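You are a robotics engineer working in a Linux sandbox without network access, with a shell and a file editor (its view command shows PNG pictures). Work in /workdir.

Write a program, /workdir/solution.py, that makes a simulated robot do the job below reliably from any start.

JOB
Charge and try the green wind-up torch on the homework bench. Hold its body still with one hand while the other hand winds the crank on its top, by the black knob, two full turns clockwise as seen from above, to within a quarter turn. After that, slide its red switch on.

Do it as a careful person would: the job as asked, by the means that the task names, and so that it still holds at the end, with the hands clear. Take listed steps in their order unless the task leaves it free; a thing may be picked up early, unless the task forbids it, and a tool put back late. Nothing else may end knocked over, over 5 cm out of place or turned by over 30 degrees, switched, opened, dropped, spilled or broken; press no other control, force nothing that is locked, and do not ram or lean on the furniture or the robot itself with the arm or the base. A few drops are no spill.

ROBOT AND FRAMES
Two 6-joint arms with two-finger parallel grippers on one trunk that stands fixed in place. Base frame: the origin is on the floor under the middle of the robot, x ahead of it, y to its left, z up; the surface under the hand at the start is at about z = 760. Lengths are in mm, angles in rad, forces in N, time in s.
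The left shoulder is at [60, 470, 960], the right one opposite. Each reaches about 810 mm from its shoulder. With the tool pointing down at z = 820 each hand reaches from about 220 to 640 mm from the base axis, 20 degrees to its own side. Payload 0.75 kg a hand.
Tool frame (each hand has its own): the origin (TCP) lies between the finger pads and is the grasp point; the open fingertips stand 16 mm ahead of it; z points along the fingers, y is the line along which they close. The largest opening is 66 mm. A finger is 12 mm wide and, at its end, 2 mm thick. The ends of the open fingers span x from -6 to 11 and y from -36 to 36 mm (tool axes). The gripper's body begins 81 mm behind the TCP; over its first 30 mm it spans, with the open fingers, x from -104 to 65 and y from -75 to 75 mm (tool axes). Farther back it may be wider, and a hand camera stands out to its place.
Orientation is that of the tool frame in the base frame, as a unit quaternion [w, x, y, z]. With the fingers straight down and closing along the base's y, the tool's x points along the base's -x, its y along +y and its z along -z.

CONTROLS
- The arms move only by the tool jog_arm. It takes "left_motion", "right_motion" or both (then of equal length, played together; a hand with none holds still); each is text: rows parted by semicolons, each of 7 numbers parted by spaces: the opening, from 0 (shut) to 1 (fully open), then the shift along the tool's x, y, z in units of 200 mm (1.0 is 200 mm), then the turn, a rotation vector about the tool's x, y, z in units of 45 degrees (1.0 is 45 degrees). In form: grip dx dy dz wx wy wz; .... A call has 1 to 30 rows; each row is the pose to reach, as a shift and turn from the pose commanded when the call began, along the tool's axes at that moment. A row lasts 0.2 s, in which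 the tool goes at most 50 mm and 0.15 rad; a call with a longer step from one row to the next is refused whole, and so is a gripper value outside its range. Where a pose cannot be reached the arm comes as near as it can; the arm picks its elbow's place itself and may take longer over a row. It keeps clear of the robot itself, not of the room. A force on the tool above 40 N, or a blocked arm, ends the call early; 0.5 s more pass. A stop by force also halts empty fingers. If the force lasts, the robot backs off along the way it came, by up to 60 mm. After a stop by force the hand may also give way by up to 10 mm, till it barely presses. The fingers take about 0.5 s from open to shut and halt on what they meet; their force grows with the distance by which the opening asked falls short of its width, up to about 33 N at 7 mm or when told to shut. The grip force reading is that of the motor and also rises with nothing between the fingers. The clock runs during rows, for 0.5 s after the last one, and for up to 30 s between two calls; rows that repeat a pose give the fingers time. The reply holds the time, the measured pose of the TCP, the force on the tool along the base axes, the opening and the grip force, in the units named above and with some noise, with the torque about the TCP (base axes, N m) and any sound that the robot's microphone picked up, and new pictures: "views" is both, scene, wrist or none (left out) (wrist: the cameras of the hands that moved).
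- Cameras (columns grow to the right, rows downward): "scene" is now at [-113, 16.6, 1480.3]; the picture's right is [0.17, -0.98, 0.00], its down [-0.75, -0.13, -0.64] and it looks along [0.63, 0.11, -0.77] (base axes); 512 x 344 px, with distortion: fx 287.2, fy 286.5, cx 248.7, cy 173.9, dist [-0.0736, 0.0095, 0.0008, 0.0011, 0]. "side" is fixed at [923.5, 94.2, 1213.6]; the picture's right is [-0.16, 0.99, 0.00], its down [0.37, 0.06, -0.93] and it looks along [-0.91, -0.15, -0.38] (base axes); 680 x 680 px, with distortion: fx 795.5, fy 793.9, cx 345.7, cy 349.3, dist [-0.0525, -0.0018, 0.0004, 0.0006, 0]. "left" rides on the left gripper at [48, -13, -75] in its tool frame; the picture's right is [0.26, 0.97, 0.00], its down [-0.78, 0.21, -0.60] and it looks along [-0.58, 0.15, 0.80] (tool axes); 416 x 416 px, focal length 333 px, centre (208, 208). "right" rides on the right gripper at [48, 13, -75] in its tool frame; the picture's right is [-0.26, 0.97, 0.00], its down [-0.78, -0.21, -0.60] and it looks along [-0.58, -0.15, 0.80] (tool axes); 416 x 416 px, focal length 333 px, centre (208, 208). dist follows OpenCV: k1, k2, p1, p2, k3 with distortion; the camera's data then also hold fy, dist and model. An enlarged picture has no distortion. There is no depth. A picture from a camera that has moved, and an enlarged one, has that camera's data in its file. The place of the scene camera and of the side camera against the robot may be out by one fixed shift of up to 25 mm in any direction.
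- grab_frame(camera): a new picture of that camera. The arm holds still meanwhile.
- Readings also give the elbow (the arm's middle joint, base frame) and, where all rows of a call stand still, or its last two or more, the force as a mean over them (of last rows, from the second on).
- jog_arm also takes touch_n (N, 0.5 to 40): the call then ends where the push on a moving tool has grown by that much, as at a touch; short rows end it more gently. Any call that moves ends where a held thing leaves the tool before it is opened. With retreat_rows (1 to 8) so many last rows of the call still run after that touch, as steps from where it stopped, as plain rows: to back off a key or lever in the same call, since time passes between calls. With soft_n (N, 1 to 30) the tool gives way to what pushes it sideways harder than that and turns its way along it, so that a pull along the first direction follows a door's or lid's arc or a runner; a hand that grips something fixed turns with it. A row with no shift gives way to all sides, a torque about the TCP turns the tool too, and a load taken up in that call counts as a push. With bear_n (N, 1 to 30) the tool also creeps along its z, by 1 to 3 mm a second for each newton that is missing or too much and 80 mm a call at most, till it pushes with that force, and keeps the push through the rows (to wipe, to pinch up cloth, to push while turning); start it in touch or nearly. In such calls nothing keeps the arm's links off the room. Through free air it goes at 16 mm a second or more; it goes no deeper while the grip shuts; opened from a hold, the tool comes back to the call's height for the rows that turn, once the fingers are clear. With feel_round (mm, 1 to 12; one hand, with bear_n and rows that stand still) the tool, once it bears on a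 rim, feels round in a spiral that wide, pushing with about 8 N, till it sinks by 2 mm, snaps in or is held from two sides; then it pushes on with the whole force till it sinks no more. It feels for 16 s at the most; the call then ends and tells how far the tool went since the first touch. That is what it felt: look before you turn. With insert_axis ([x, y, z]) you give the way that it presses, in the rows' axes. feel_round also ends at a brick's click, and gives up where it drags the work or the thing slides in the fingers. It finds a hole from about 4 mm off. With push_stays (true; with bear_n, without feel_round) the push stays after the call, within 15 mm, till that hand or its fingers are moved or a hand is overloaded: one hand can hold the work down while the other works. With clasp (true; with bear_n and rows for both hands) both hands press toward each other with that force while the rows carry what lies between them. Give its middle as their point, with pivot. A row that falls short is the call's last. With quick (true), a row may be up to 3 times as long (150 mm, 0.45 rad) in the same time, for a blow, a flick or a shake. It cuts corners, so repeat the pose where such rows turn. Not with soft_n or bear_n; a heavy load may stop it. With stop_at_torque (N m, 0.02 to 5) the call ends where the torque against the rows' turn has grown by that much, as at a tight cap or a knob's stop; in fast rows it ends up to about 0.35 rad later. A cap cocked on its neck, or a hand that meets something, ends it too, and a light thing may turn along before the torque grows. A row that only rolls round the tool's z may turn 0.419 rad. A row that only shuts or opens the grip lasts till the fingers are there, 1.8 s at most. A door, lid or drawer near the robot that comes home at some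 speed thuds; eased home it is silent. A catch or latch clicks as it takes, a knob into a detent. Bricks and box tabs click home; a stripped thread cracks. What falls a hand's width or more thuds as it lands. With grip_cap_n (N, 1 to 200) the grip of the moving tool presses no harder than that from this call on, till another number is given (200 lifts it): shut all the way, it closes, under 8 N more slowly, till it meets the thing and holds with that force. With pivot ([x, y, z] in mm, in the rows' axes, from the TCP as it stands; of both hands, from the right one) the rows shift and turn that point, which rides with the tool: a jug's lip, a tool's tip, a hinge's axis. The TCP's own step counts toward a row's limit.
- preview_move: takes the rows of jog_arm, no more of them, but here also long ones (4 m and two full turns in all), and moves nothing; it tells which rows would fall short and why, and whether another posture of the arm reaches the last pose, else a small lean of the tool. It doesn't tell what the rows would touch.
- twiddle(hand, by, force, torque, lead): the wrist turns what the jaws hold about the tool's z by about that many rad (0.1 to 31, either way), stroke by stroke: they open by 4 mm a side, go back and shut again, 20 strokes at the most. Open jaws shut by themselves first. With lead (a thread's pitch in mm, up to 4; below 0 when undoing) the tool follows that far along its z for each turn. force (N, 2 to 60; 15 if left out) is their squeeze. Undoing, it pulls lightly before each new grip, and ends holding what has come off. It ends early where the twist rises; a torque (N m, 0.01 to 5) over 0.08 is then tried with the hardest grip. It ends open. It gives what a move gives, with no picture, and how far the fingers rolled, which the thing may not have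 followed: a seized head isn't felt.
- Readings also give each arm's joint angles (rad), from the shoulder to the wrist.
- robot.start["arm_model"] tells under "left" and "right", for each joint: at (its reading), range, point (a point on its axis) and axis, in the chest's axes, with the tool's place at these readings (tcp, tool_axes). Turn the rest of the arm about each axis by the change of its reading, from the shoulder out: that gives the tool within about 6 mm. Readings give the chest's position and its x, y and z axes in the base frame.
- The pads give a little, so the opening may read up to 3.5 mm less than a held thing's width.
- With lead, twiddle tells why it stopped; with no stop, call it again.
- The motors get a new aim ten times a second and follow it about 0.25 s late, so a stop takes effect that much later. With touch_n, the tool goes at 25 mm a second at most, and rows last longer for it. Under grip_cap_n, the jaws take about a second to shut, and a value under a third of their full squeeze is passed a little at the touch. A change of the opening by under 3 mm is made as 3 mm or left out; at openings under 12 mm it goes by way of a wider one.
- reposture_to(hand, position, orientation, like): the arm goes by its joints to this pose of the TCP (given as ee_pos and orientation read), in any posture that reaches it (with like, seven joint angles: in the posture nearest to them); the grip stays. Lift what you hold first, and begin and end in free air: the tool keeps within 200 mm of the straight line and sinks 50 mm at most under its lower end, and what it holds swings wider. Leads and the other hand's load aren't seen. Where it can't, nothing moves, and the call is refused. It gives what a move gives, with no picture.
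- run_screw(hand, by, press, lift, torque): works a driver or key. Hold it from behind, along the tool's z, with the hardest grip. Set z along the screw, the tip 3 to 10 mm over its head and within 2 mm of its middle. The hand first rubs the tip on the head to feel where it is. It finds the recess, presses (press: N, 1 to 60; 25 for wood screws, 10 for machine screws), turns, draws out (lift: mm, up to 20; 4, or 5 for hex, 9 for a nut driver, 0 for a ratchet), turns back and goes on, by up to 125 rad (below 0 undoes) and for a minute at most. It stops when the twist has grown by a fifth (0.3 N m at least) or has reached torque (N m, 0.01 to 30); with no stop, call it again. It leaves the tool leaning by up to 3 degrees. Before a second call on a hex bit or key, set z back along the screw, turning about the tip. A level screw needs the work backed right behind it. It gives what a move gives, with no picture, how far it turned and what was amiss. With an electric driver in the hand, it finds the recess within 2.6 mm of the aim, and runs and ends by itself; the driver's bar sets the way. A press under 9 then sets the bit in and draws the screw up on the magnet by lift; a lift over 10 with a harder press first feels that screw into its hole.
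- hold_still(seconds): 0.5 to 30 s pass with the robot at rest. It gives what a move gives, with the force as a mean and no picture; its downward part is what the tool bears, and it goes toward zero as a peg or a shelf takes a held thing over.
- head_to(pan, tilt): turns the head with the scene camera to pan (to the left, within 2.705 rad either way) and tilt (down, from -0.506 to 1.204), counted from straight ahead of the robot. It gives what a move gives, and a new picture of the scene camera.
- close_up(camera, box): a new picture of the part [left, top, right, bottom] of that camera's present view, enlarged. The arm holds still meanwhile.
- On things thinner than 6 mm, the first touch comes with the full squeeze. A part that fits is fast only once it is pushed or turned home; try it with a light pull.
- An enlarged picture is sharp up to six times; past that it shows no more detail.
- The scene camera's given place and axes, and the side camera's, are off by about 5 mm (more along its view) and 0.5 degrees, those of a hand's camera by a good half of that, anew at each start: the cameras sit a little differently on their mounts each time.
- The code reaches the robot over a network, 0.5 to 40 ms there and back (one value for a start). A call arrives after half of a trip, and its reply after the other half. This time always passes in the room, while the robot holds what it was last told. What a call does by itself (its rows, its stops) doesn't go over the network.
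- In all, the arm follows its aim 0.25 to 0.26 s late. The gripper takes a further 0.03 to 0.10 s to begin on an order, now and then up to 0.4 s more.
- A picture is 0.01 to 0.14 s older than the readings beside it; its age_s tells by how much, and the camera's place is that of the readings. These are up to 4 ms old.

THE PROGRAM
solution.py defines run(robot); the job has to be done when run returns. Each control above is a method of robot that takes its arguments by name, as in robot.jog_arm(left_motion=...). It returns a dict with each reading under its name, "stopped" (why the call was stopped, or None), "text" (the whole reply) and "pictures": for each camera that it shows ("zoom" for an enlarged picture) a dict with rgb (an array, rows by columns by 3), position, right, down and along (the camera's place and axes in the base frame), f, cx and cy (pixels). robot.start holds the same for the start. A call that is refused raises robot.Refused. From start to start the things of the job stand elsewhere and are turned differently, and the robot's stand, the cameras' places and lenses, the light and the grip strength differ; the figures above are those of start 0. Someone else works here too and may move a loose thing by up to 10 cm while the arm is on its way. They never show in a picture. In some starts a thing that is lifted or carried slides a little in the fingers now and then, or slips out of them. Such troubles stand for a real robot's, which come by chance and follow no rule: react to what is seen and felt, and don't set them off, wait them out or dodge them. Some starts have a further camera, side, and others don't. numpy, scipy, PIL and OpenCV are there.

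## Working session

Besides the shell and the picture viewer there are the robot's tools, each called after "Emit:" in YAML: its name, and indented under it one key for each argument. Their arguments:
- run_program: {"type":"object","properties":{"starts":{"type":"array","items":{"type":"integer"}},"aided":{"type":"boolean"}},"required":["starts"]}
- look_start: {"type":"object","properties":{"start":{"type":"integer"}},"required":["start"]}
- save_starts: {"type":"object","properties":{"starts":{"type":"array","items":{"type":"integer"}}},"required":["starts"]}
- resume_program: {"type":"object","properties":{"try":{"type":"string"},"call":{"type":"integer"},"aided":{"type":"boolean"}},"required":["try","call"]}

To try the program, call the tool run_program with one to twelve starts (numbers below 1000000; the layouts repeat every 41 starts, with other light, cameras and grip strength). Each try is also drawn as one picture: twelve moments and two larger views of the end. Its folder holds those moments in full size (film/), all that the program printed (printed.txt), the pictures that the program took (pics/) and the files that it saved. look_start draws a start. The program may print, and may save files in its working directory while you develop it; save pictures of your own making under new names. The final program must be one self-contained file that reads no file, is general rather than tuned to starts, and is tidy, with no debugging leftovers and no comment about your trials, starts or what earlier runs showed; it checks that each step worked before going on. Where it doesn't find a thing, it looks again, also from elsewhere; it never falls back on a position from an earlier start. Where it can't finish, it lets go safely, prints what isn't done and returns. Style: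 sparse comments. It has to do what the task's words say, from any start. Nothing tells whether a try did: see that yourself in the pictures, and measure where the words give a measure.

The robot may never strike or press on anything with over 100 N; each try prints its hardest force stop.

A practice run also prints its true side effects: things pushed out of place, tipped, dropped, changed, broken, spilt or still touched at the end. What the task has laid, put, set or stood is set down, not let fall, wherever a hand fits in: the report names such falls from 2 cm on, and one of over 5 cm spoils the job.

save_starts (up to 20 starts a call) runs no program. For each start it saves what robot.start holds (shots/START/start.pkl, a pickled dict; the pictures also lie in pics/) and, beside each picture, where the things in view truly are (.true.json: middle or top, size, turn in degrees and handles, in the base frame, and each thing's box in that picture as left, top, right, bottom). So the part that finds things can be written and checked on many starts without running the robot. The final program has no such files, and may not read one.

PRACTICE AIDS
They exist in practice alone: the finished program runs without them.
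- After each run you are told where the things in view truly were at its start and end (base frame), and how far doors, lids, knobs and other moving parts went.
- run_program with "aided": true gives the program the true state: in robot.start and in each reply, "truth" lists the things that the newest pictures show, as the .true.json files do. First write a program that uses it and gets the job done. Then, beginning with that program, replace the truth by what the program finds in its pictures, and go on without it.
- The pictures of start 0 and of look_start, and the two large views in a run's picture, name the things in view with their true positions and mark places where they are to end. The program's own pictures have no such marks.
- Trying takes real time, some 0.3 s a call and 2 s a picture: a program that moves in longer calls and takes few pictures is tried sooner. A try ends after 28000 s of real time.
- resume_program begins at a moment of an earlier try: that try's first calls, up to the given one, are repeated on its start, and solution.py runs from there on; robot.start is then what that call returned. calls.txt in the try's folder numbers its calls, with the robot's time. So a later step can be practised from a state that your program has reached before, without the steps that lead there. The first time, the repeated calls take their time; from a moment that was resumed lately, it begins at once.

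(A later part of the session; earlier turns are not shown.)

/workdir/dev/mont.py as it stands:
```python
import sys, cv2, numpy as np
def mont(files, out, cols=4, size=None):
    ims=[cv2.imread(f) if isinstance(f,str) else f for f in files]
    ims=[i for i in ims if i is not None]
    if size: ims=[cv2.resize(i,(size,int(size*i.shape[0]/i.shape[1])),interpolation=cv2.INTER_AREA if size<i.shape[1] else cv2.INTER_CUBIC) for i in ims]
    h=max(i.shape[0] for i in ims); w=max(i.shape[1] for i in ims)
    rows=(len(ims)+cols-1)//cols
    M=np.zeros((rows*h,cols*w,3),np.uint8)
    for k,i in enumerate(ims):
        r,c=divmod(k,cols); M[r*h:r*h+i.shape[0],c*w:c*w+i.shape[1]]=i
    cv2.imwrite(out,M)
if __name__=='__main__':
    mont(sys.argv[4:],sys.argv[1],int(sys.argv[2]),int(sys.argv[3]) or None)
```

View /workdir/runs/016_start2/film.png

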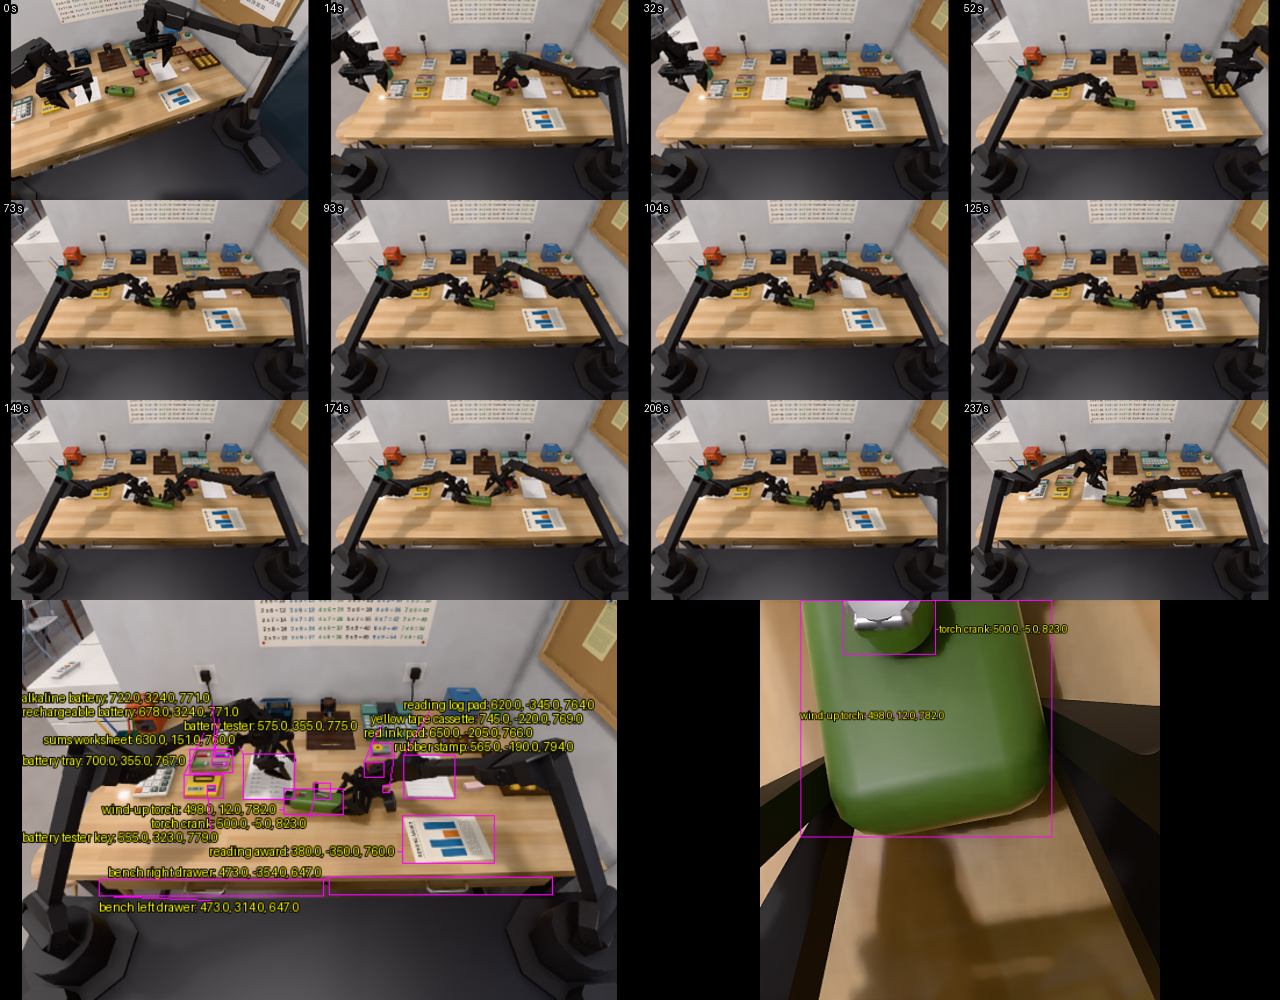

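```bash
cd /workdir && python3 dev/mont.py /tmp/m.png 4 400 runs/016_start2/fit03.jpg runs/016_start2/fit04.jpg runs/016_start2/fit10.jpg runs/016_start2/fit11.jpg runs/016_start2/fit12.jpg runs/016_start2/fit13.jpg runs/016_start2/fit14.jpg runs/016_start2/fit15.jpg; cut -c1-230 runs/016_start0/printed.txt | sed -n 1,135p
```

```text
  l t=3.2 rows=13 tool=[ 298.2  382.2 1083.5] lag=[ 13   7  -3 -11   5  14] F=[10.1, -5.3, 7.1] gap=66.0/0.1   T [385.0, -29.0, 782.0] yaw -162.0 tilt 0 crank -0.0 sw 0.0
  r t=6.2 rows=12 tool=[ 296.6 -380.2 1083.2] lag=[ 1  5 -1  9 -4  1] F=[10.4, 4.9, 4.4] gap=66.0/0.0   T [385.0, -29.0, 782.0] yaw -162.0 tilt 0 crank -0.0 sw 0.0
>> survey
FIT 0 [404.9 -31.8 762.2] yaw -161.9 tilt [-0.9  0. ] crank -91.0 slide -0.7 [50, 17, 21, 23, 11] [67, 17, 21, 29, 11] [0.6 0.3 0.8 0.2 0.2 0.1 0.8 0.4] 0.8s
>> inspect right [-9. -0. 32.]/0/0
  r t=13.0 rows=18 tool=[365.4 -44.3 890.4] lag=[-3 -8  8  0  2  1] F=[-10.9, -16.5, 0.2] gap=66.0/0.1   T [385.0, -29.0, 782.0] yaw -162.0 tilt 0 crank -0.0 sw 0.0
FIT 1 [388.7 -37.1 757.2] yaw -161.5 tilt [-1.   1.8] crank -91.2 slide -0.4 [70, 21, 21, 31, 22] [70, 21, 21, 46, 24] [0.2 0.1 0.3 0.2 0.2 0.1 0.6 0.3] 0.2s
    corr right [ 2.4 -4.2  2.9] [1.8 1.  0. ]
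>> grasp right [-9. -0. 32.]/0/0
>> descend right [-9. -0. 32.]/0/0
  r t=14.8 rows=4 tool=[395.7 -33.9 873. ] lag=[  3 -12  12   0  -4   6] F=[-15.6, -20.5, -2.1] gap=66.0/0.2   T [385.0, -29.0, 782.0] yaw -162.0 tilt 0 crank -0.0 sw 0.0
FIT 2 [390.  -37.6 760. ] yaw -161.6 tilt [0.1 0.4] crank -91.2 slide -0.0 [71, 25, 26, 0, 0] [71, 25, 26, 0, 0] [0.5 0.1 0.3 0.4 0.4 0.1 4.  0.4] 0.2s
    corr right [ 2.2 -5.   2.9] [2.2 0.9 0. ]
  r t=16.4 rows=4 tool=[398.5 -35.7 826.3] lag=[  3   0 -11  -1  12   4] F=[-9.4, -12.0, 2.4] gap=66.0/0.1   T [385.0, -29.0, 782.0] yaw -162.0 tilt 0 crank -0.0 sw 0.0
FIT 3 [389.5 -38.  760.6] yaw -161.4 tilt [0.2 0.2] crank -91.2 slide 0.2 [82, 35, 30, 0, 0] [94, 35, 30, 0, 0] [0.4 0.  0.1 0.2 0.2 0.1 4.  0.3] 0.2s
    corr right [ 2.  -5.2  2.3] [2.4 0.7 0. ]
  r t=17.6 rows=2 tool=[398.8 -35.4 825.4] lag=[  3  14 -12  -6   6   4] F=[-3.1, -2.8, -0.2] gap=66.0/0.0   T [385.0, -29.0, 782.0] yaw -162.0 tilt 0 crank -0.0 sw 0.0
  r t=18.7 rows=2 tool=[396.8 -36.7 824. ] lag=[ 2 23 -8 -1 -5  1] F=[7.3, 10.9, -3.2] gap=66.0/0.2   T [385.0, -29.0, 782.0] yaw -162.0 tilt 0 crank -0.0 sw 0.0
  r t=19.6 rows=2 tool=[395.7 -34.8 827.2] lag=[-1 31  7  2  4  3] F=[0.0, -0.5, -6.1] gap=66.0/0.0   T [385.0, -29.0, 782.0] yaw -162.0 tilt 0 crank -0.0 sw 0.0
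  r t=21.1 rows=5 tool=[399.3 -35.5 796.1] lag=[  0  -4 -18   5  17  -2] F=[3.9, 4.0, 5.1] gap=66.0/0.0   T [385.0, -29.0, 782.0] yaw -162.0 tilt 0 crank -0.0 sw 0.0
  r t=22.1 rows=2 tool=[398.9 -36.4 790.3] lag=[-3 -7 -6  2  4  1] F=[2.0, 1.5, 4.6] gap=66.0/0.0   T [385.0, -29.0, 782.0] yaw -162.0 tilt 0 crank -0.0 sw 0.0
  r t=23.0 rows=2 tool=[397.8 -34.7 792.2] lag=[-1 -6  5 -5 -3  3] F=[-11.6, -16.2, 3.1] gap=66.0/0.0   T [385.0, -29.0, 782.0] yaw -162.0 tilt 0 crank -0.0 sw 0.0
  r t=24.4 rows=3 tool=[397.7 -34.6 792.2] lag=[-1 -6  5 -2 -3  2] F=[-5.7, -7.9, 2.0] gap=54.5/33.3   T [385.0, -29.0, 782.0] yaw -162.0 tilt 0 crank -0.0 sw 0.0
FIT 4 None
>> carry right [-9. -0. 32.]/0/0 [440. -60. 760.]/-90/0
  r t=25.7 rows=2 tool=[394.7 -37.7 793.9] lag=[-1 49  6  1  1 -2] F=[3.2, 6.0, -12.0] gap=54.5/33.3   T [382.0, -32.0, 785.0] yaw -162.0 tilt 1 crank 0.0 sw -0.0
  r t=28.3 rows=10 tool=[416.6 -41.7 800.2] lag=[ 3  2  2 -3  2  7] F=[-5.2, -5.3, -0.3] gap=54.5/32.6   T [407.0, -40.0, 791.0] yaw -129.0 tilt 1 crank 0.0 sw -0.0
  r t=30.8 rows=10 tool=[433.  -48.2 800.6] lag=[ 4  2  1 -2  5  6] F=[-8.6, -8.7, 0.1] gap=54.5/33.2   T [428.0, -49.0, 791.0] yaw -97.0 tilt 1 crank 0.0 sw -0.0
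  r t=31.8 rows=2 tool=[438.5 -51.2 801.6] lag=[ 1  1 -1  3  5  4] F=[-16.8, -17.9, 0.6] gap=54.5/33.6   T [435.0, -52.0, 792.0] yaw -90.0 tilt 1 crank 0.0 sw -0.0
  r t=33.1 rows=4 tool=[439.  -50.8 791.9] lag=[  1  -3 -24   3  21   2] F=[15.3, 17.3, 10.8] gap=54.5/32.9   T [435.0, -52.0, 783.0] yaw -90.0 tilt 0 crank 0.0 sw 0.0
>> release right
  r t=35.3 rows=3 tool=[438.5 -51.1 792. ] lag=[  1  -2 -26   5  26   1] F=[9.8, 11.3, 1.6] gap=65.5/0.0   T [435.0, -52.0, 782.0] yaw -90.0 tilt 0 crank -0.0 sw 0.0
  r t=37.0 rows=6 tool=[439.5 -51.9 867.9] lag=[ 0 40 -6  3  4 -3] F=[-1.0, -2.2, -8.7] gap=65.5/0.0   T [435.0, -52.0, 782.0] yaw -90.0 tilt 0 crank -0.0 sw 0.0
  r t=38.1 rows=2 tool=[440.5 -50.9 890.4] lag=[  0  45 -15   3   6  -1] F=[-1.8, -2.0, -8.2] gap=65.5/0.1   T [435.0, -52.0, 782.0] yaw -90.0 tilt 0 crank -0.0 sw 0.0
  r t=42.9 rows=21 tool=[ 297.2 -381.  1087.8] lag=[ -5   9  -2  10  -5 -10] F=[10.1, 5.1, 5.4] gap=65.5/0.1   T [435.0, -52.0, 782.0] yaw -90.0 tilt 0 crank -0.0 sw 0.0
>> inspect left [-45.5  -0.   27.1]/0/40
  l t=47.8 rows=18 tool=[437.6   8.7 884.1] lag=[ 4 -8  6  2 11  7] F=[-12.7, 12.6, 2.4] gap=66.0/0.2   T [435.0, -52.0, 782.0] yaw -90.0 tilt 0 crank -0.0 sw 0.0
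FIT 5 [441.9 -57.1 759.6] yaw -86.9 tilt [-1.3  1.7] crank -90.3 slide -0.1 [66, 15, 30, 11, 6] [66, 21, 33, 16, 11] [0.1 0.1 0.4 0.4 0.5 0.1 0.9 0.3] 0.2s
    corr left [ 2.9 -3.8  2.4] [ 1.7  1.3 -0. ]
>> grasp left [-45.5  -0.   27.1]/0/40
>> descend left [-45.5  -0.   27.1]/0/40
  l t=49.2 rows=3 tool=[439.9 -13.  870. ] lag=[  2 -11  -5   2   8  -2] F=[3.3, -1.6, 5.6] gap=66.0/0.1   T [435.0, -52.0, 782.0] yaw -90.0 tilt 0 crank -0.0 sw 0.0
FIT 6 [441.2 -56.  760.1] yaw -87.0 tilt [ 0.8 -1.3] crank -90.7 slide 0.3 [81, 22, 32, 32, 10] [81, 24, 36, 40, 22] [0.1 0.1 0.2 0.2 0.3 0.1 0.6 0.3] 0.2s
    corr left [ 1.4 -1.3  1.3] [ 0.4  0.5 -0. ]
  l t=50.8 rows=4 tool=[438.5 -10.  822.8] lag=[  1 -10  13 -11   1   5] F=[-11.3, 11.7, 5.2] gap=66.0/0.1   T [435.0, -52.0, 782.0] yaw -90.0 tilt 0 crank -0.0 sw 0.0
FIT 7 [441.1 -54.7 760.2] yaw -87.0 tilt [-0.5  0.3] crank -90.7 slide -0.2 [89, 22, 43, 0, 0] [89, 34, 51, 0, 0] [0.1 0.1 0.2 0.2 0.3 0.1 4.  0.2] 0.2s
    corr left [ 1.9 -1.5  1.3] [ 0.7  1.  -0. ]
  l t=52.6 rows=5 tool=[436.8  -8.1 786.4] lag=[  1 -12  -3   3   8  -5] F=[0.1, 1.7, 5.9] gap=66.0/0.1   T [435.0, -52.0, 782.0] yaw -90.0 tilt 0 crank -0.0 sw 0.0
  l t=53.6 rows=2 tool=[439.  -11.  788.2] lag=[ -1 -12  10   2   4  -5] F=[-11.5, 10.6, 4.9] gap=66.0/0.1   T [435.0, -52.0, 782.0] yaw -90.0 tilt 0 crank -0.0 sw 0.0
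  l t=54.5 rows=2 tool=[434.7 -10.5 785.2] lag=[  1 -11   6 -13  -5  11] F=[4.4, -3.0, 2.3] gap=66.0/0.1   T [435.0, -52.0, 782.0] yaw -90.0 tilt 0 crank -0.0 sw 0.0
  l t=55.4 rows=2 tool=[434.7 -11.3 786.9] lag=[ -5 -11  10  -3   2   3] F=[-7.3, 5.1, 3.2] gap=66.0/0.1   T [435.0, -52.0, 782.0] yaw -90.0 tilt 0 crank -0.0 sw 0.0
  l t=56.8 rows=3 tool=[436.7 -10.9 786.7] lag=[-1 -8  4 -1  5  1] F=[-0.7, 2.2, 3.3] gap=54.8/32.9   T [434.0, -52.0, 783.0] yaw -89.0 tilt 0 crank -0.0 sw 0.0
FIT 8 [439.8 -54.5 760.3] yaw -85.7 tilt [-0.1 -1. ] crank -90.7 slide -0.4 [58, 35, 45, 0, 0] [59, 46, 76, 0, 0] [0.1 0.1 0.2 0.2 0.3 0.1 4.  0.2] 0.2s
    corr left [ 4.2 -1.2  0.3] [-0.4  1.1 -1.3]
  l t=58.2 rows=3 tool=[439.4 -10.7 785. ] lag=[ -1 -65 -19 -25  -3   3] F=[6.2, -4.8, 22.0] gap=54.8/33.3   T [434.0, -52.0, 782.0] yaw -89.0 tilt 0 crank -0.0 sw -0.0
>> wind left right
>> inspect right [71.5 -0.  47.1]/-180/40
  r t=62.9 rows=15 tool=[ 444.4 -150.8  905.5] lag=[-7 -5  1  4 14 -9] F=[-8.4, -6.3, 2.8] gap=65.5/0.1   T [434.0, -52.0, 782.0] yaw -89.0 tilt 0 crank -0.0 sw 0.0
FIT 9 [423.7 -51.9 757.2] yaw -86.2 tilt [ 1.6 -0.3] crank -88.5 slide 0.0 [68, 0, 0, 30, 12] [68, 0, 0, 37, 15] [0.2 0.1 0.7 0.3 0.7 0.2 0.9 0.5] 0.2s
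    corr right [13.8 -7.5  6.2] [ 2.1 -0.8 -0.8]
>> descend right [ 45.5 -30.7  81.1]/-145/40
  r t=65.9 rows=11 tool=[ 408.9 -103.6  873.5] lag=[ -4 -16  17   3  -6   1] F=[-16.1, -10.2, 0.7] gap=65.5/0.1   T [434.0, -52.0, 782.0] yaw -89.0 tilt 0 crank -0.0 sw -0.0
FIT 10 [444.2 -59.  762.5] yaw -87.0 tilt [-0.3 -0.7] crank -90.1 slide -0.4 [68, 20, 0, 35, 17] [68, 25, 0, 39, 24] [0.1 0.1 0.4 0.1 0.4 0.1 0.7 0.3] 0.2s
    corr right [11.2 -1.9  4.4] [ 1.4 -0.6 -0.8]
  r t=67.1 rows=2 tool=[ 410.1 -100.2  872. ] lag=[  3 -12  10  -6  -1   5] F=[-10.4, -5.5, 1.5] gap=65.5/0.0   T [434.0, -52.0, 782.0] yaw -89.0 tilt 0 crank -0.0 sw 0.0
  r t=68.1 rows=2 tool=[ 414.8 -100.2  872.5] lag=[ 3 10 -3 -2  2  2] F=[11.2, 7.1, 0.2] gap=65.5/0.0   T [434.0, -52.0, 782.0] yaw -89.0 tilt 0 crank -0.0 sw 0.0
  r t=69.0 rows=2 tool=[ 412.4 -102.5  872.8] lag=[ 1 12 -4  5  1 -3] F=[-5.8, -2.5, -1.8] gap=65.5/0.0   T [434.0, -52.0, 782.0] yaw -89.0 tilt 0 crank -0.0 sw 0.0
  r t=70.3 rows=4 tool=[ 412.8 -100.6  840.2] lag=[ -1  -9 -13  -6   8   8] F=[4.0, 1.3, 4.4] gap=65.5/0.1   T [434.0, -52.0, 782.0] yaw -89.0 tilt 0 crank -0.0 sw 0.0
  r t=71.3 rows=2 tool=[ 411.6 -102.1  838.7] lag=[  2  17 -13   0  12   4] F=[10.5, 7.2, -1.9] gap=65.5/0.0   T [434.0, -52.0, 782.0] yaw -89.0 tilt 0 crank -0.0 sw 0.0
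  r t=72.2 rows=2 tool=[ 412.5 -102.9  837.8] lag=[  2  23 -13   5  12  -3] F=[12.4, 7.4, -3.8] gap=65.5/0.1   T [434.0, -52.0, 782.0] yaw -89.0 tilt 0 crank -0.0 sw 0.0
  r t=73.2 rows=2 tool=[ 412.6 -103.2  837.6] lag=[  3  30 -14   0  13   2] F=[14.5, 8.6, -5.4] gap=65.5/0.2   T [434.0, -52.0, 782.0] yaw -89.0 tilt 0 crank -0.0 sw 0.0
  r t=74.7 rows=3 tool=[ 413.4 -103.3  837.8] lag=[  1  28 -11   3   8   3] F=[13.7, 8.7, -0.7] gap=14.8/32.8   T [433.0, -53.0, 782.0] yaw -89.0 tilt 0 crank -2.7 sw 0.0
  r t=77.6 rows=6 tool=[415.3 -70.2 837. ] lag=[  7  35 -10  -4  15   0] F=[11.7, 12.6, -4.9] gap=14.8/33.5   T [433.0, -53.0, 782.0] yaw -89.0 tilt 0 crank 49.3 sw 0.0
    PEEK crank 420 rear [ 14.1 -26.5  77. ] front [-44.   -0.1  25. ] [2.3, -2.2, 21.0]
  r t=79.8 rows=3 tool=[415.2 -69.8 837.3] lag=[  7  35  -8  12  13 -18] F=[1.2, 1.8, 1.2] gap=49.8/0.1   T [433.0, -53.0, 782.0] yaw -89.0 tilt 0 crank 49.3 sw 0.0
  r t=82.2 rows=9 tool=[431.7 -68.1 846.3] lag=[  3 -10   7   0  -4   7] F=[-18.4, -11.5, 2.1] gap=49.8/0.1   T [433.0, -53.0, 782.0] yaw -89.0 tilt 0 crank 49.3 sw 0.0
FIT 11 [441.8 -56.2 760.1] yaw -87.2 tilt [-0.3 -0. ] crank -140.4 slide -0.2 [85, 33, 8, 42, 21] [85, 34, 17, 47, 28] [0.1 0.1 0.2 0.2 0.1 0.1 0.4 0.2] 0.4s
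    corr right [10.9 -0.4  4.3] [ 1.3 -0.3 -0.7]
  r t=83.4 rows=1 tool=[424.4 -73.9 838.2] lag=[  2  37 -16  -1  12   4] F=[19.1, 12.4, -5.5] gap=49.8/0.0   T [433.0, -53.0, 782.0] yaw -89.0 tilt 0 crank 49.3 sw 0.0
  r t=84.3 rows=2 tool=[424.3 -74.  840.1] lag=[  2  39 -16   0  13  -5] F=[14.5, 10.3, -6.5] gap=49.8/0.0   T [433.0, -53.0, 782.0] yaw -89.0 tilt 0 crank 49.3 sw 0.0
  r t=85.8 rows=3 tool=[424.2 -74.1 840.4] lag=[ 2 34 -8  2  5  0] F=[19.7, 13.2, 0.2] gap=14.8/32.4   T [433.0, -53.0, 782.0] yaw -89.0 tilt 0 crank 48.4 sw 0.0
  r t=88.8 rows=6 tool=[442.6 -61.7 839.8] lag=[ 14  38  -9  16  14 -16] F=[15.3, 18.4, -8.1] gap=14.8/33.1   T [432.0, -54.0, 782.0] yaw -89.0 tilt 0 crank 100.9 sw 0.0
    PEEK crank 470 rear [ 7.1  1.2 79.8] front [-42.9  -1.7  24.9] [1.0, -1.9, 20.4]
  r t=91.0 rows=3 tool=[442.6 -61.6 840. ] lag=[ 14  38  -7  21  11 -19] F=[0.4, 1.1, 0.4] gap=49.8/0.0   T [432.0, -54.0, 782.0] yaw -89.0 tilt 0 crank 101.0 sw 0.0
  r t=93.5 rows=9 tool=[457.8 -65.6 843. ] lag=[ 2 -9 10  3 -7  8] F=[-20.8, -12.2, 1.9] gap=49.8/0.2   T [432.0, -54.0, 782.0] yaw -89.0 tilt 0 crank 101.0 sw 0.0
FIT 12 [438.1 -57.7 758.7] yaw -87.3 tilt [0.8 0.9] crank 168.5 slide -0.6 [60, 19, 0, 47, 13] [66, 33, 8, 51, 25] [0.1 0.1 0.3 0.4 0.1 0.1 0.7 0.3] 0.4s
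    corr right [12.8  1.3  5.8] [ 2.3 -1.1 -0.5]
  r t=94.9 rows=1 tool=[453.7 -65.6 842.6] lag=[-3 32 -8  3  7  2] F=[24.1, 14.0, -4.0] gap=49.8/0.0   T [432.0, -54.0, 782.0] yaw -89.0 tilt 0 crank 101.0 sw 0.0
  r t=95.9 rows=2 tool=[453.3 -64.1 843.8] lag=[ -3 -10   2   1   1   5] F=[-17.4, -12.9, 2.1] gap=49.8/0.0   T [432.0, -54.0, 782.0] yaw -89.0 tilt 0 crank 101.0 sw 0.0
  r t=96.8 rows=2 tool=[452.7 -64.2 841.9] lag=[ -2  -9 -11  -1  11   2] F=[0.3, -0.4, 5.3] gap=49.8/0.0   T [432.0, -54.0, 782.0] yaw -89.0 tilt 0 crank 101.0 sw 0.0
  r t=98.1 rows=3 tool=[452.4 -63.4 841.6] lag=[ -2 -11  -6   2   4   1] F=[3.0, 2.1, 5.1] gap=14.5/33.2   T [431.0, -54.0, 782.0] yaw -89.0 tilt 0 crank 100.2 sw -0.0
  r t=101.3 rows=6 tool=[468.3 -81.1 841.2] lag=[ 11  33 -10  17   4   3] F=[14.5, 16.5, -10.8] gap=14.8/33.1   T [428.0, -56.0, 782.0] yaw -90.0 tilt 0 crank 158.4 sw 0.0
    PEEK crank 521 rear [27.8 25.8 81.2] front [-40.9  -4.8  24.9] [-0.2, -3.3, 20.1]
  r t=102.6 rows=3 tool=[471.6 -86.5 842.7] lag=[ 2 25 -5 -2  3  3] F=[7.8, 7.5, -6.1] gap=49.8/0.0   T [428.0, -56.0, 782.0] yaw -90.0 tilt 0 crank 158.4 sw -0.0
  r t=105.0 rows=9 tool=[480.5 -86.8 842.8] lag=[ 0 -9  6  7 -2  5] F=[-22.9, -11.8, 2.0] gap=49.8/0.1   T [428.0, -56.0, 782.0] yaw -90.0 tilt 0 crank 158.4 sw 0.0
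FIT 13 [436.7 -57.8 760.7] yaw -87.9 tilt [ 0.6 -0.3] crank 112.2 slide 0.0 [33, 0, 0, 50, 2] [60, 0, 0, 50, 11] [0.3 0.4 0.5 0.3 0.7 0.5 1.9 0.5] 0.4s
    corr right [16.7  5.4  5.7] [ 2.  -1.7  0.4]
  r t=106.1 rows=1 tool=[479.9 -83.7 838.7] lag=[  0  44 -26  -1  19   9] F=[25.5, 14.6, -4.8] gap=49.8/0.1   T [428.0, -56.0, 782.0] yaw -90.0 tilt 0 crank 158.4 sw -0.0
  r t=107.1 rows=2 tool=[479.9 -84.  842.7] lag=[  0  39 -18  -2  14  11] F=[24.8, 14.1, -5.7] gap=49.8/0.0   T [428.0, -56.0, 782.0] yaw -90.0 tilt 0 crank 158.4 sw -0.0
  r t=108.6 rows=3 tool=[480.1 -83.8 842.9] lag=[ -1  38 -17   1  13   5] F=[18.0, 11.6, -0.3] gap=14.8/32.5   T [428.0, -56.0, 782.0] yaw -90.0 tilt 0 crank 158.6 sw 0.0
  r t=111.5 rows=6 tool=[ 463.5 -114.5  843.6] lag=[11 31 -9 26  9 -8] F=[17.3, 17.8, -4.9] gap=14.8/32.6   T [426.0, -57.0, 782.0] yaw -90.0 tilt 0 crank 220.1 sw 0.0
    PEEK crank 578 rear [60.9 19.3 83.6] front [-39.5  -6.9  24.7] [0.4, -6.2, 19.9]
  r t=112.9 rows=3 tool=[ 465.8 -119.6  844.7] lag=[  2  23   0  24   4 -12] F=[11.7, 8.1, -6.2] gap=49.8/0.1   T [426.0, -57.0, 782.0] yaw -90.0 tilt 0 crank 220.4 sw 0.0
  r t=115.3 rows=9 tool=[ 475.5 -118.3  844.8] lag=[  1 -15  13   3  -8   7] F=[-19.1, -10.1, 1.9] gap=49.8/0.0   T [426.0, -57.0, 782.0] yaw -90.0 tilt 0 crank 220.4 sw -0.0
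FIT 14 [436.3 -54.4 760.8] yaw -87.4 tilt [ 0.4 -0.1] crank 48.5 slide 0.0 [40, 0, 0, 48, 0] [67, 0, 0, 49, 12] [0.2 0.3 0.7 0.5 0.7 0.4 1.7 0.5] 0.4s
    corr right [21.3  5.5  5.3] [ 1.9 -2.   0.8]
  r t=116.5 rows=1 tool=[ 474.5 -119.4  841.4] lag=[  2  40 -21   1  16   2] F=[21.0, 11.9, -4.4] gap=49.8/0.1   T [426.0, -57.0, 782.0] yaw -90.0 tilt 0 crank 220.4 sw 0.0
  r t=118.0 rows=3 tool=[ 474.3 -119.6  842.2] lag=[  2  33 -13   1   9   4] F=[20.7, 11.2, -1.4] gap=14.8/33.1   T [426.0, -57.0, 782.0] yaw -90.0 tilt 0 crank 222.4 sw 0.0
  r t=121.2 rows=6 tool=[ 428.9 -128.3  843.1] lag=[ 18  35 -19  11  17 -12] F=[17.0, 21.8, -6.3] gap=14.8/33.1   T [420.0, -62.0, 782.0] yaw -91.0 tilt 0 crank 279.3 sw 0.0
    PEEK crank 642 rear [ 72.9 -16.   83.1] front [-35.5 -12.5  24.3] [-1.5, -8.5, 18.1]
  r t=123.4 rows=3 tool=[ 429.2 -127.3  844.1] lag=[ 19  34 -17  33  14 -34] F=[2.8, 3.1, 0.8] gap=49.8/0.1   T [420.0, -62.0, 782.0] yaw -91.0 tilt 0 crank 279.4 sw 0.0
  r t=125.9 rows=9 tool=[ 443.1 -132.7  843.9] lag=[  1 -10   8   9  -6   9] F=[-17.3, -7.3, 2.2] gap=49.8/0.0   T [420.0, -61.0, 782.0] yaw -91.0 tilt 0 crank 279.4 sw 0.0
FIT 15 [434.6 -56.2 761.7] yaw -88.1 tilt [-0.4 -0.9] crank -9.9 slide 0.0 [63, 0, 0, 45, 0] [63, 0, 0, 49, 26] [0.1 0.1 0.3 0.9 0.2 0.1 1.5 0.5] 0.4s
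    corr right [29.7  8.4  4.7] [ 1.  -1.6  1.9]
  r t=127.1 rows=1 tool=[ 443.4 -134.9  842.6] lag=[  2  30 -13  -5   8   7] F=[16.8, 8.6, -5.0] gap=49.8/0.1   T [420.0, -61.0, 782.0] yaw -91.0 tilt 0 crank 279.4 sw 0.0
  r t=128.6 rows=3 tool=[ 442.7 -134.1  842.8] lag=[  3  29 -11  -1   7   6] F=[9.1, 6.4, -2.0] gap=14.5/33.5   T [420.0, -61.0, 782.0] yaw -91.0 tilt 0 crank 284.8 sw 0.0
  r t=131.6 rows=6 tool=[ 410.7 -115.8  843.6] lag=[ -6  24 -11   0   8 -11] F=[17.7, 12.7, -5.7] gap=14.8/32.8   T [419.0, -61.0, 782.0] yaw -92.0 tilt 0 crank 323.4 sw -0.0
    PEEK crank 700 rear [ 59.4 -33.5  83.6] front [-36.  -13.   24.2] [-1.2, -7.0, 20.2]
  r t=132.9 rows=3 tool=[ 408.9 -115.6  845.3] lag=[-2 16 -6 -3  4  6] F=[11.3, 8.5, -6.3] gap=49.8/0.0   T [419.0, -61.0, 782.0] yaw -92.0 tilt 0 crank 323.5 sw 0.0
  r t=135.3 rows=9 tool=[ 415.3 -114.1  843.7] lag=[  1 -12   9   3  -5   7] F=[-14.6, -7.3, 2.8] gap=49.8/0.0   T [419.0, -61.0, 782.0] yaw -92.0 tilt 0 crank 323.5 sw 0.0
FIT 16 [442.2 -51.7 760.1] yaw -87.0 tilt [-0.9  0.1] crank -53.8 slide 0.0 [61, 0, 0, 43, 17] [62, 0, 0, 52, 26] [0.1 0.1 0.5 0.2 0.3 0.1 0.5 0.5] 0.4s
    corr right [29.9  5.2  4.9] [ 1.1 -0.7  1.8]
  r t=136.5 rows=1 tool=[ 421.4 -119.9  842.2] lag=[  2 -12   6   5   7   2] F=[-8.9, -4.8, 3.6] gap=49.8/0.0   T [419.0, -61.0, 782.0] yaw -92.0 tilt 0 crank 323.5 sw 0.0
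  r t=137.8 rows=3 tool=[ 421.9 -120.4  841.9] lag=[  1 -10   3   2   9   3] F=[-14.0, -7.5, 3.2] gap=14.8/33.2   T [419.0, -61.0, 782.0] yaw -91.0 tilt 0 crank 323.6 sw 0.0
  r t=140.7 rows=6 tool=[407.8 -89.1 842. ] lag=[ -5  26 -11  -7  15  -6] F=[11.2, 10.4, -9.5] gap=14.5/32.9   T [420.0, -60.0, 782.0] yaw -91.0 tilt 0 crank 366.0 sw 0.0
    PEEK crank 744 rear [ 32.6 -35.   82. ] front [-36.9 -12.2  24.2] [-1.9, -4.5, 21.1]
  r t=142.5 rows=3 tool=[407.2 -90.1 841. ] lag=[ -4  26 -10 -33  15  21] F=[-4.0, -2.7, -0.4] gap=49.5/0.1   T [420.0, -60.0, 782.0] yaw -91.0 tilt 0 crank 366.0 sw 0.0
  r t=144.9 rows=9 tool=[415.1 -86.5 844.4] lag=[  3 -10   4   2   1   8] F=[-15.5, -8.9, 2.2] gap=49.5/0.0   T [420.0, -60.0, 782.0] yaw -91.0 tilt 0 crank 366.0 sw 0.0
FIT 17 [444.3 -54.3 761. ] yaw -87.0 tilt [-0.1  0.2] crank -96.4 slide -0.8 [87, 14, 0, 45, 20] [90, 26, 0, 50, 30] [0.1 0.1 0.3 0.1 0.3 0.1 0.6 0.3] 0.4s
    corr right [26.8  4.4  3.9] [ 1.3 -0.6  1.8]
  r t=146.2 rows=1 tool=[410.9 -98.3 840.5] lag=[ 1 29 -7  5 12  1] F=[15.3, 9.8, -5.9] gap=49.5/0.1   T [420.0, -60.0, 782.0] yaw -91.0 tilt 0 crank 366.0 sw 0.0
  r t=147.1 rows=2 tool=[413.2 -97.3 843.3] lag=[ 2 22  9  5  6 -2] F=[-1.2, -1.7, -6.4] gap=49.5/0.0   T [420.0, -60.0, 782.0] yaw -91.0 tilt 0 crank 366.0 sw -0.0
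  r t=148.0 rows=2 tool=[414.2 -97.  842.6] lag=[  1 -14   9   5  -3  -6] F=[-10.4, -6.7, 2.5] gap=49.5/0.1   T [420.0, -60.0, 782.0] yaw -91.0 tilt 0 crank 366.0 sw -0.0
  r t=148.9 rows=2 tool=[413.5 -97.2 840. ] lag=[  1 -10   6   5  -1 -12] F=[-10.9, -7.4, 2.9] gap=49.5/0.0   T [420.0, -60.0, 782.0] yaw -91.0 tilt 0 crank 366.0 sw -0.0
  r t=150.3 rows=3 tool=[413.5 -97.4 839.8] lag=[  1 -10   7   5  -3  -5] F=[-12.0, -7.9, 3.5] gap=14.8/32.9   T [420.0, -60.0, 782.0] yaw -91.0 tilt 0 crank 365.4 sw 0.0
```

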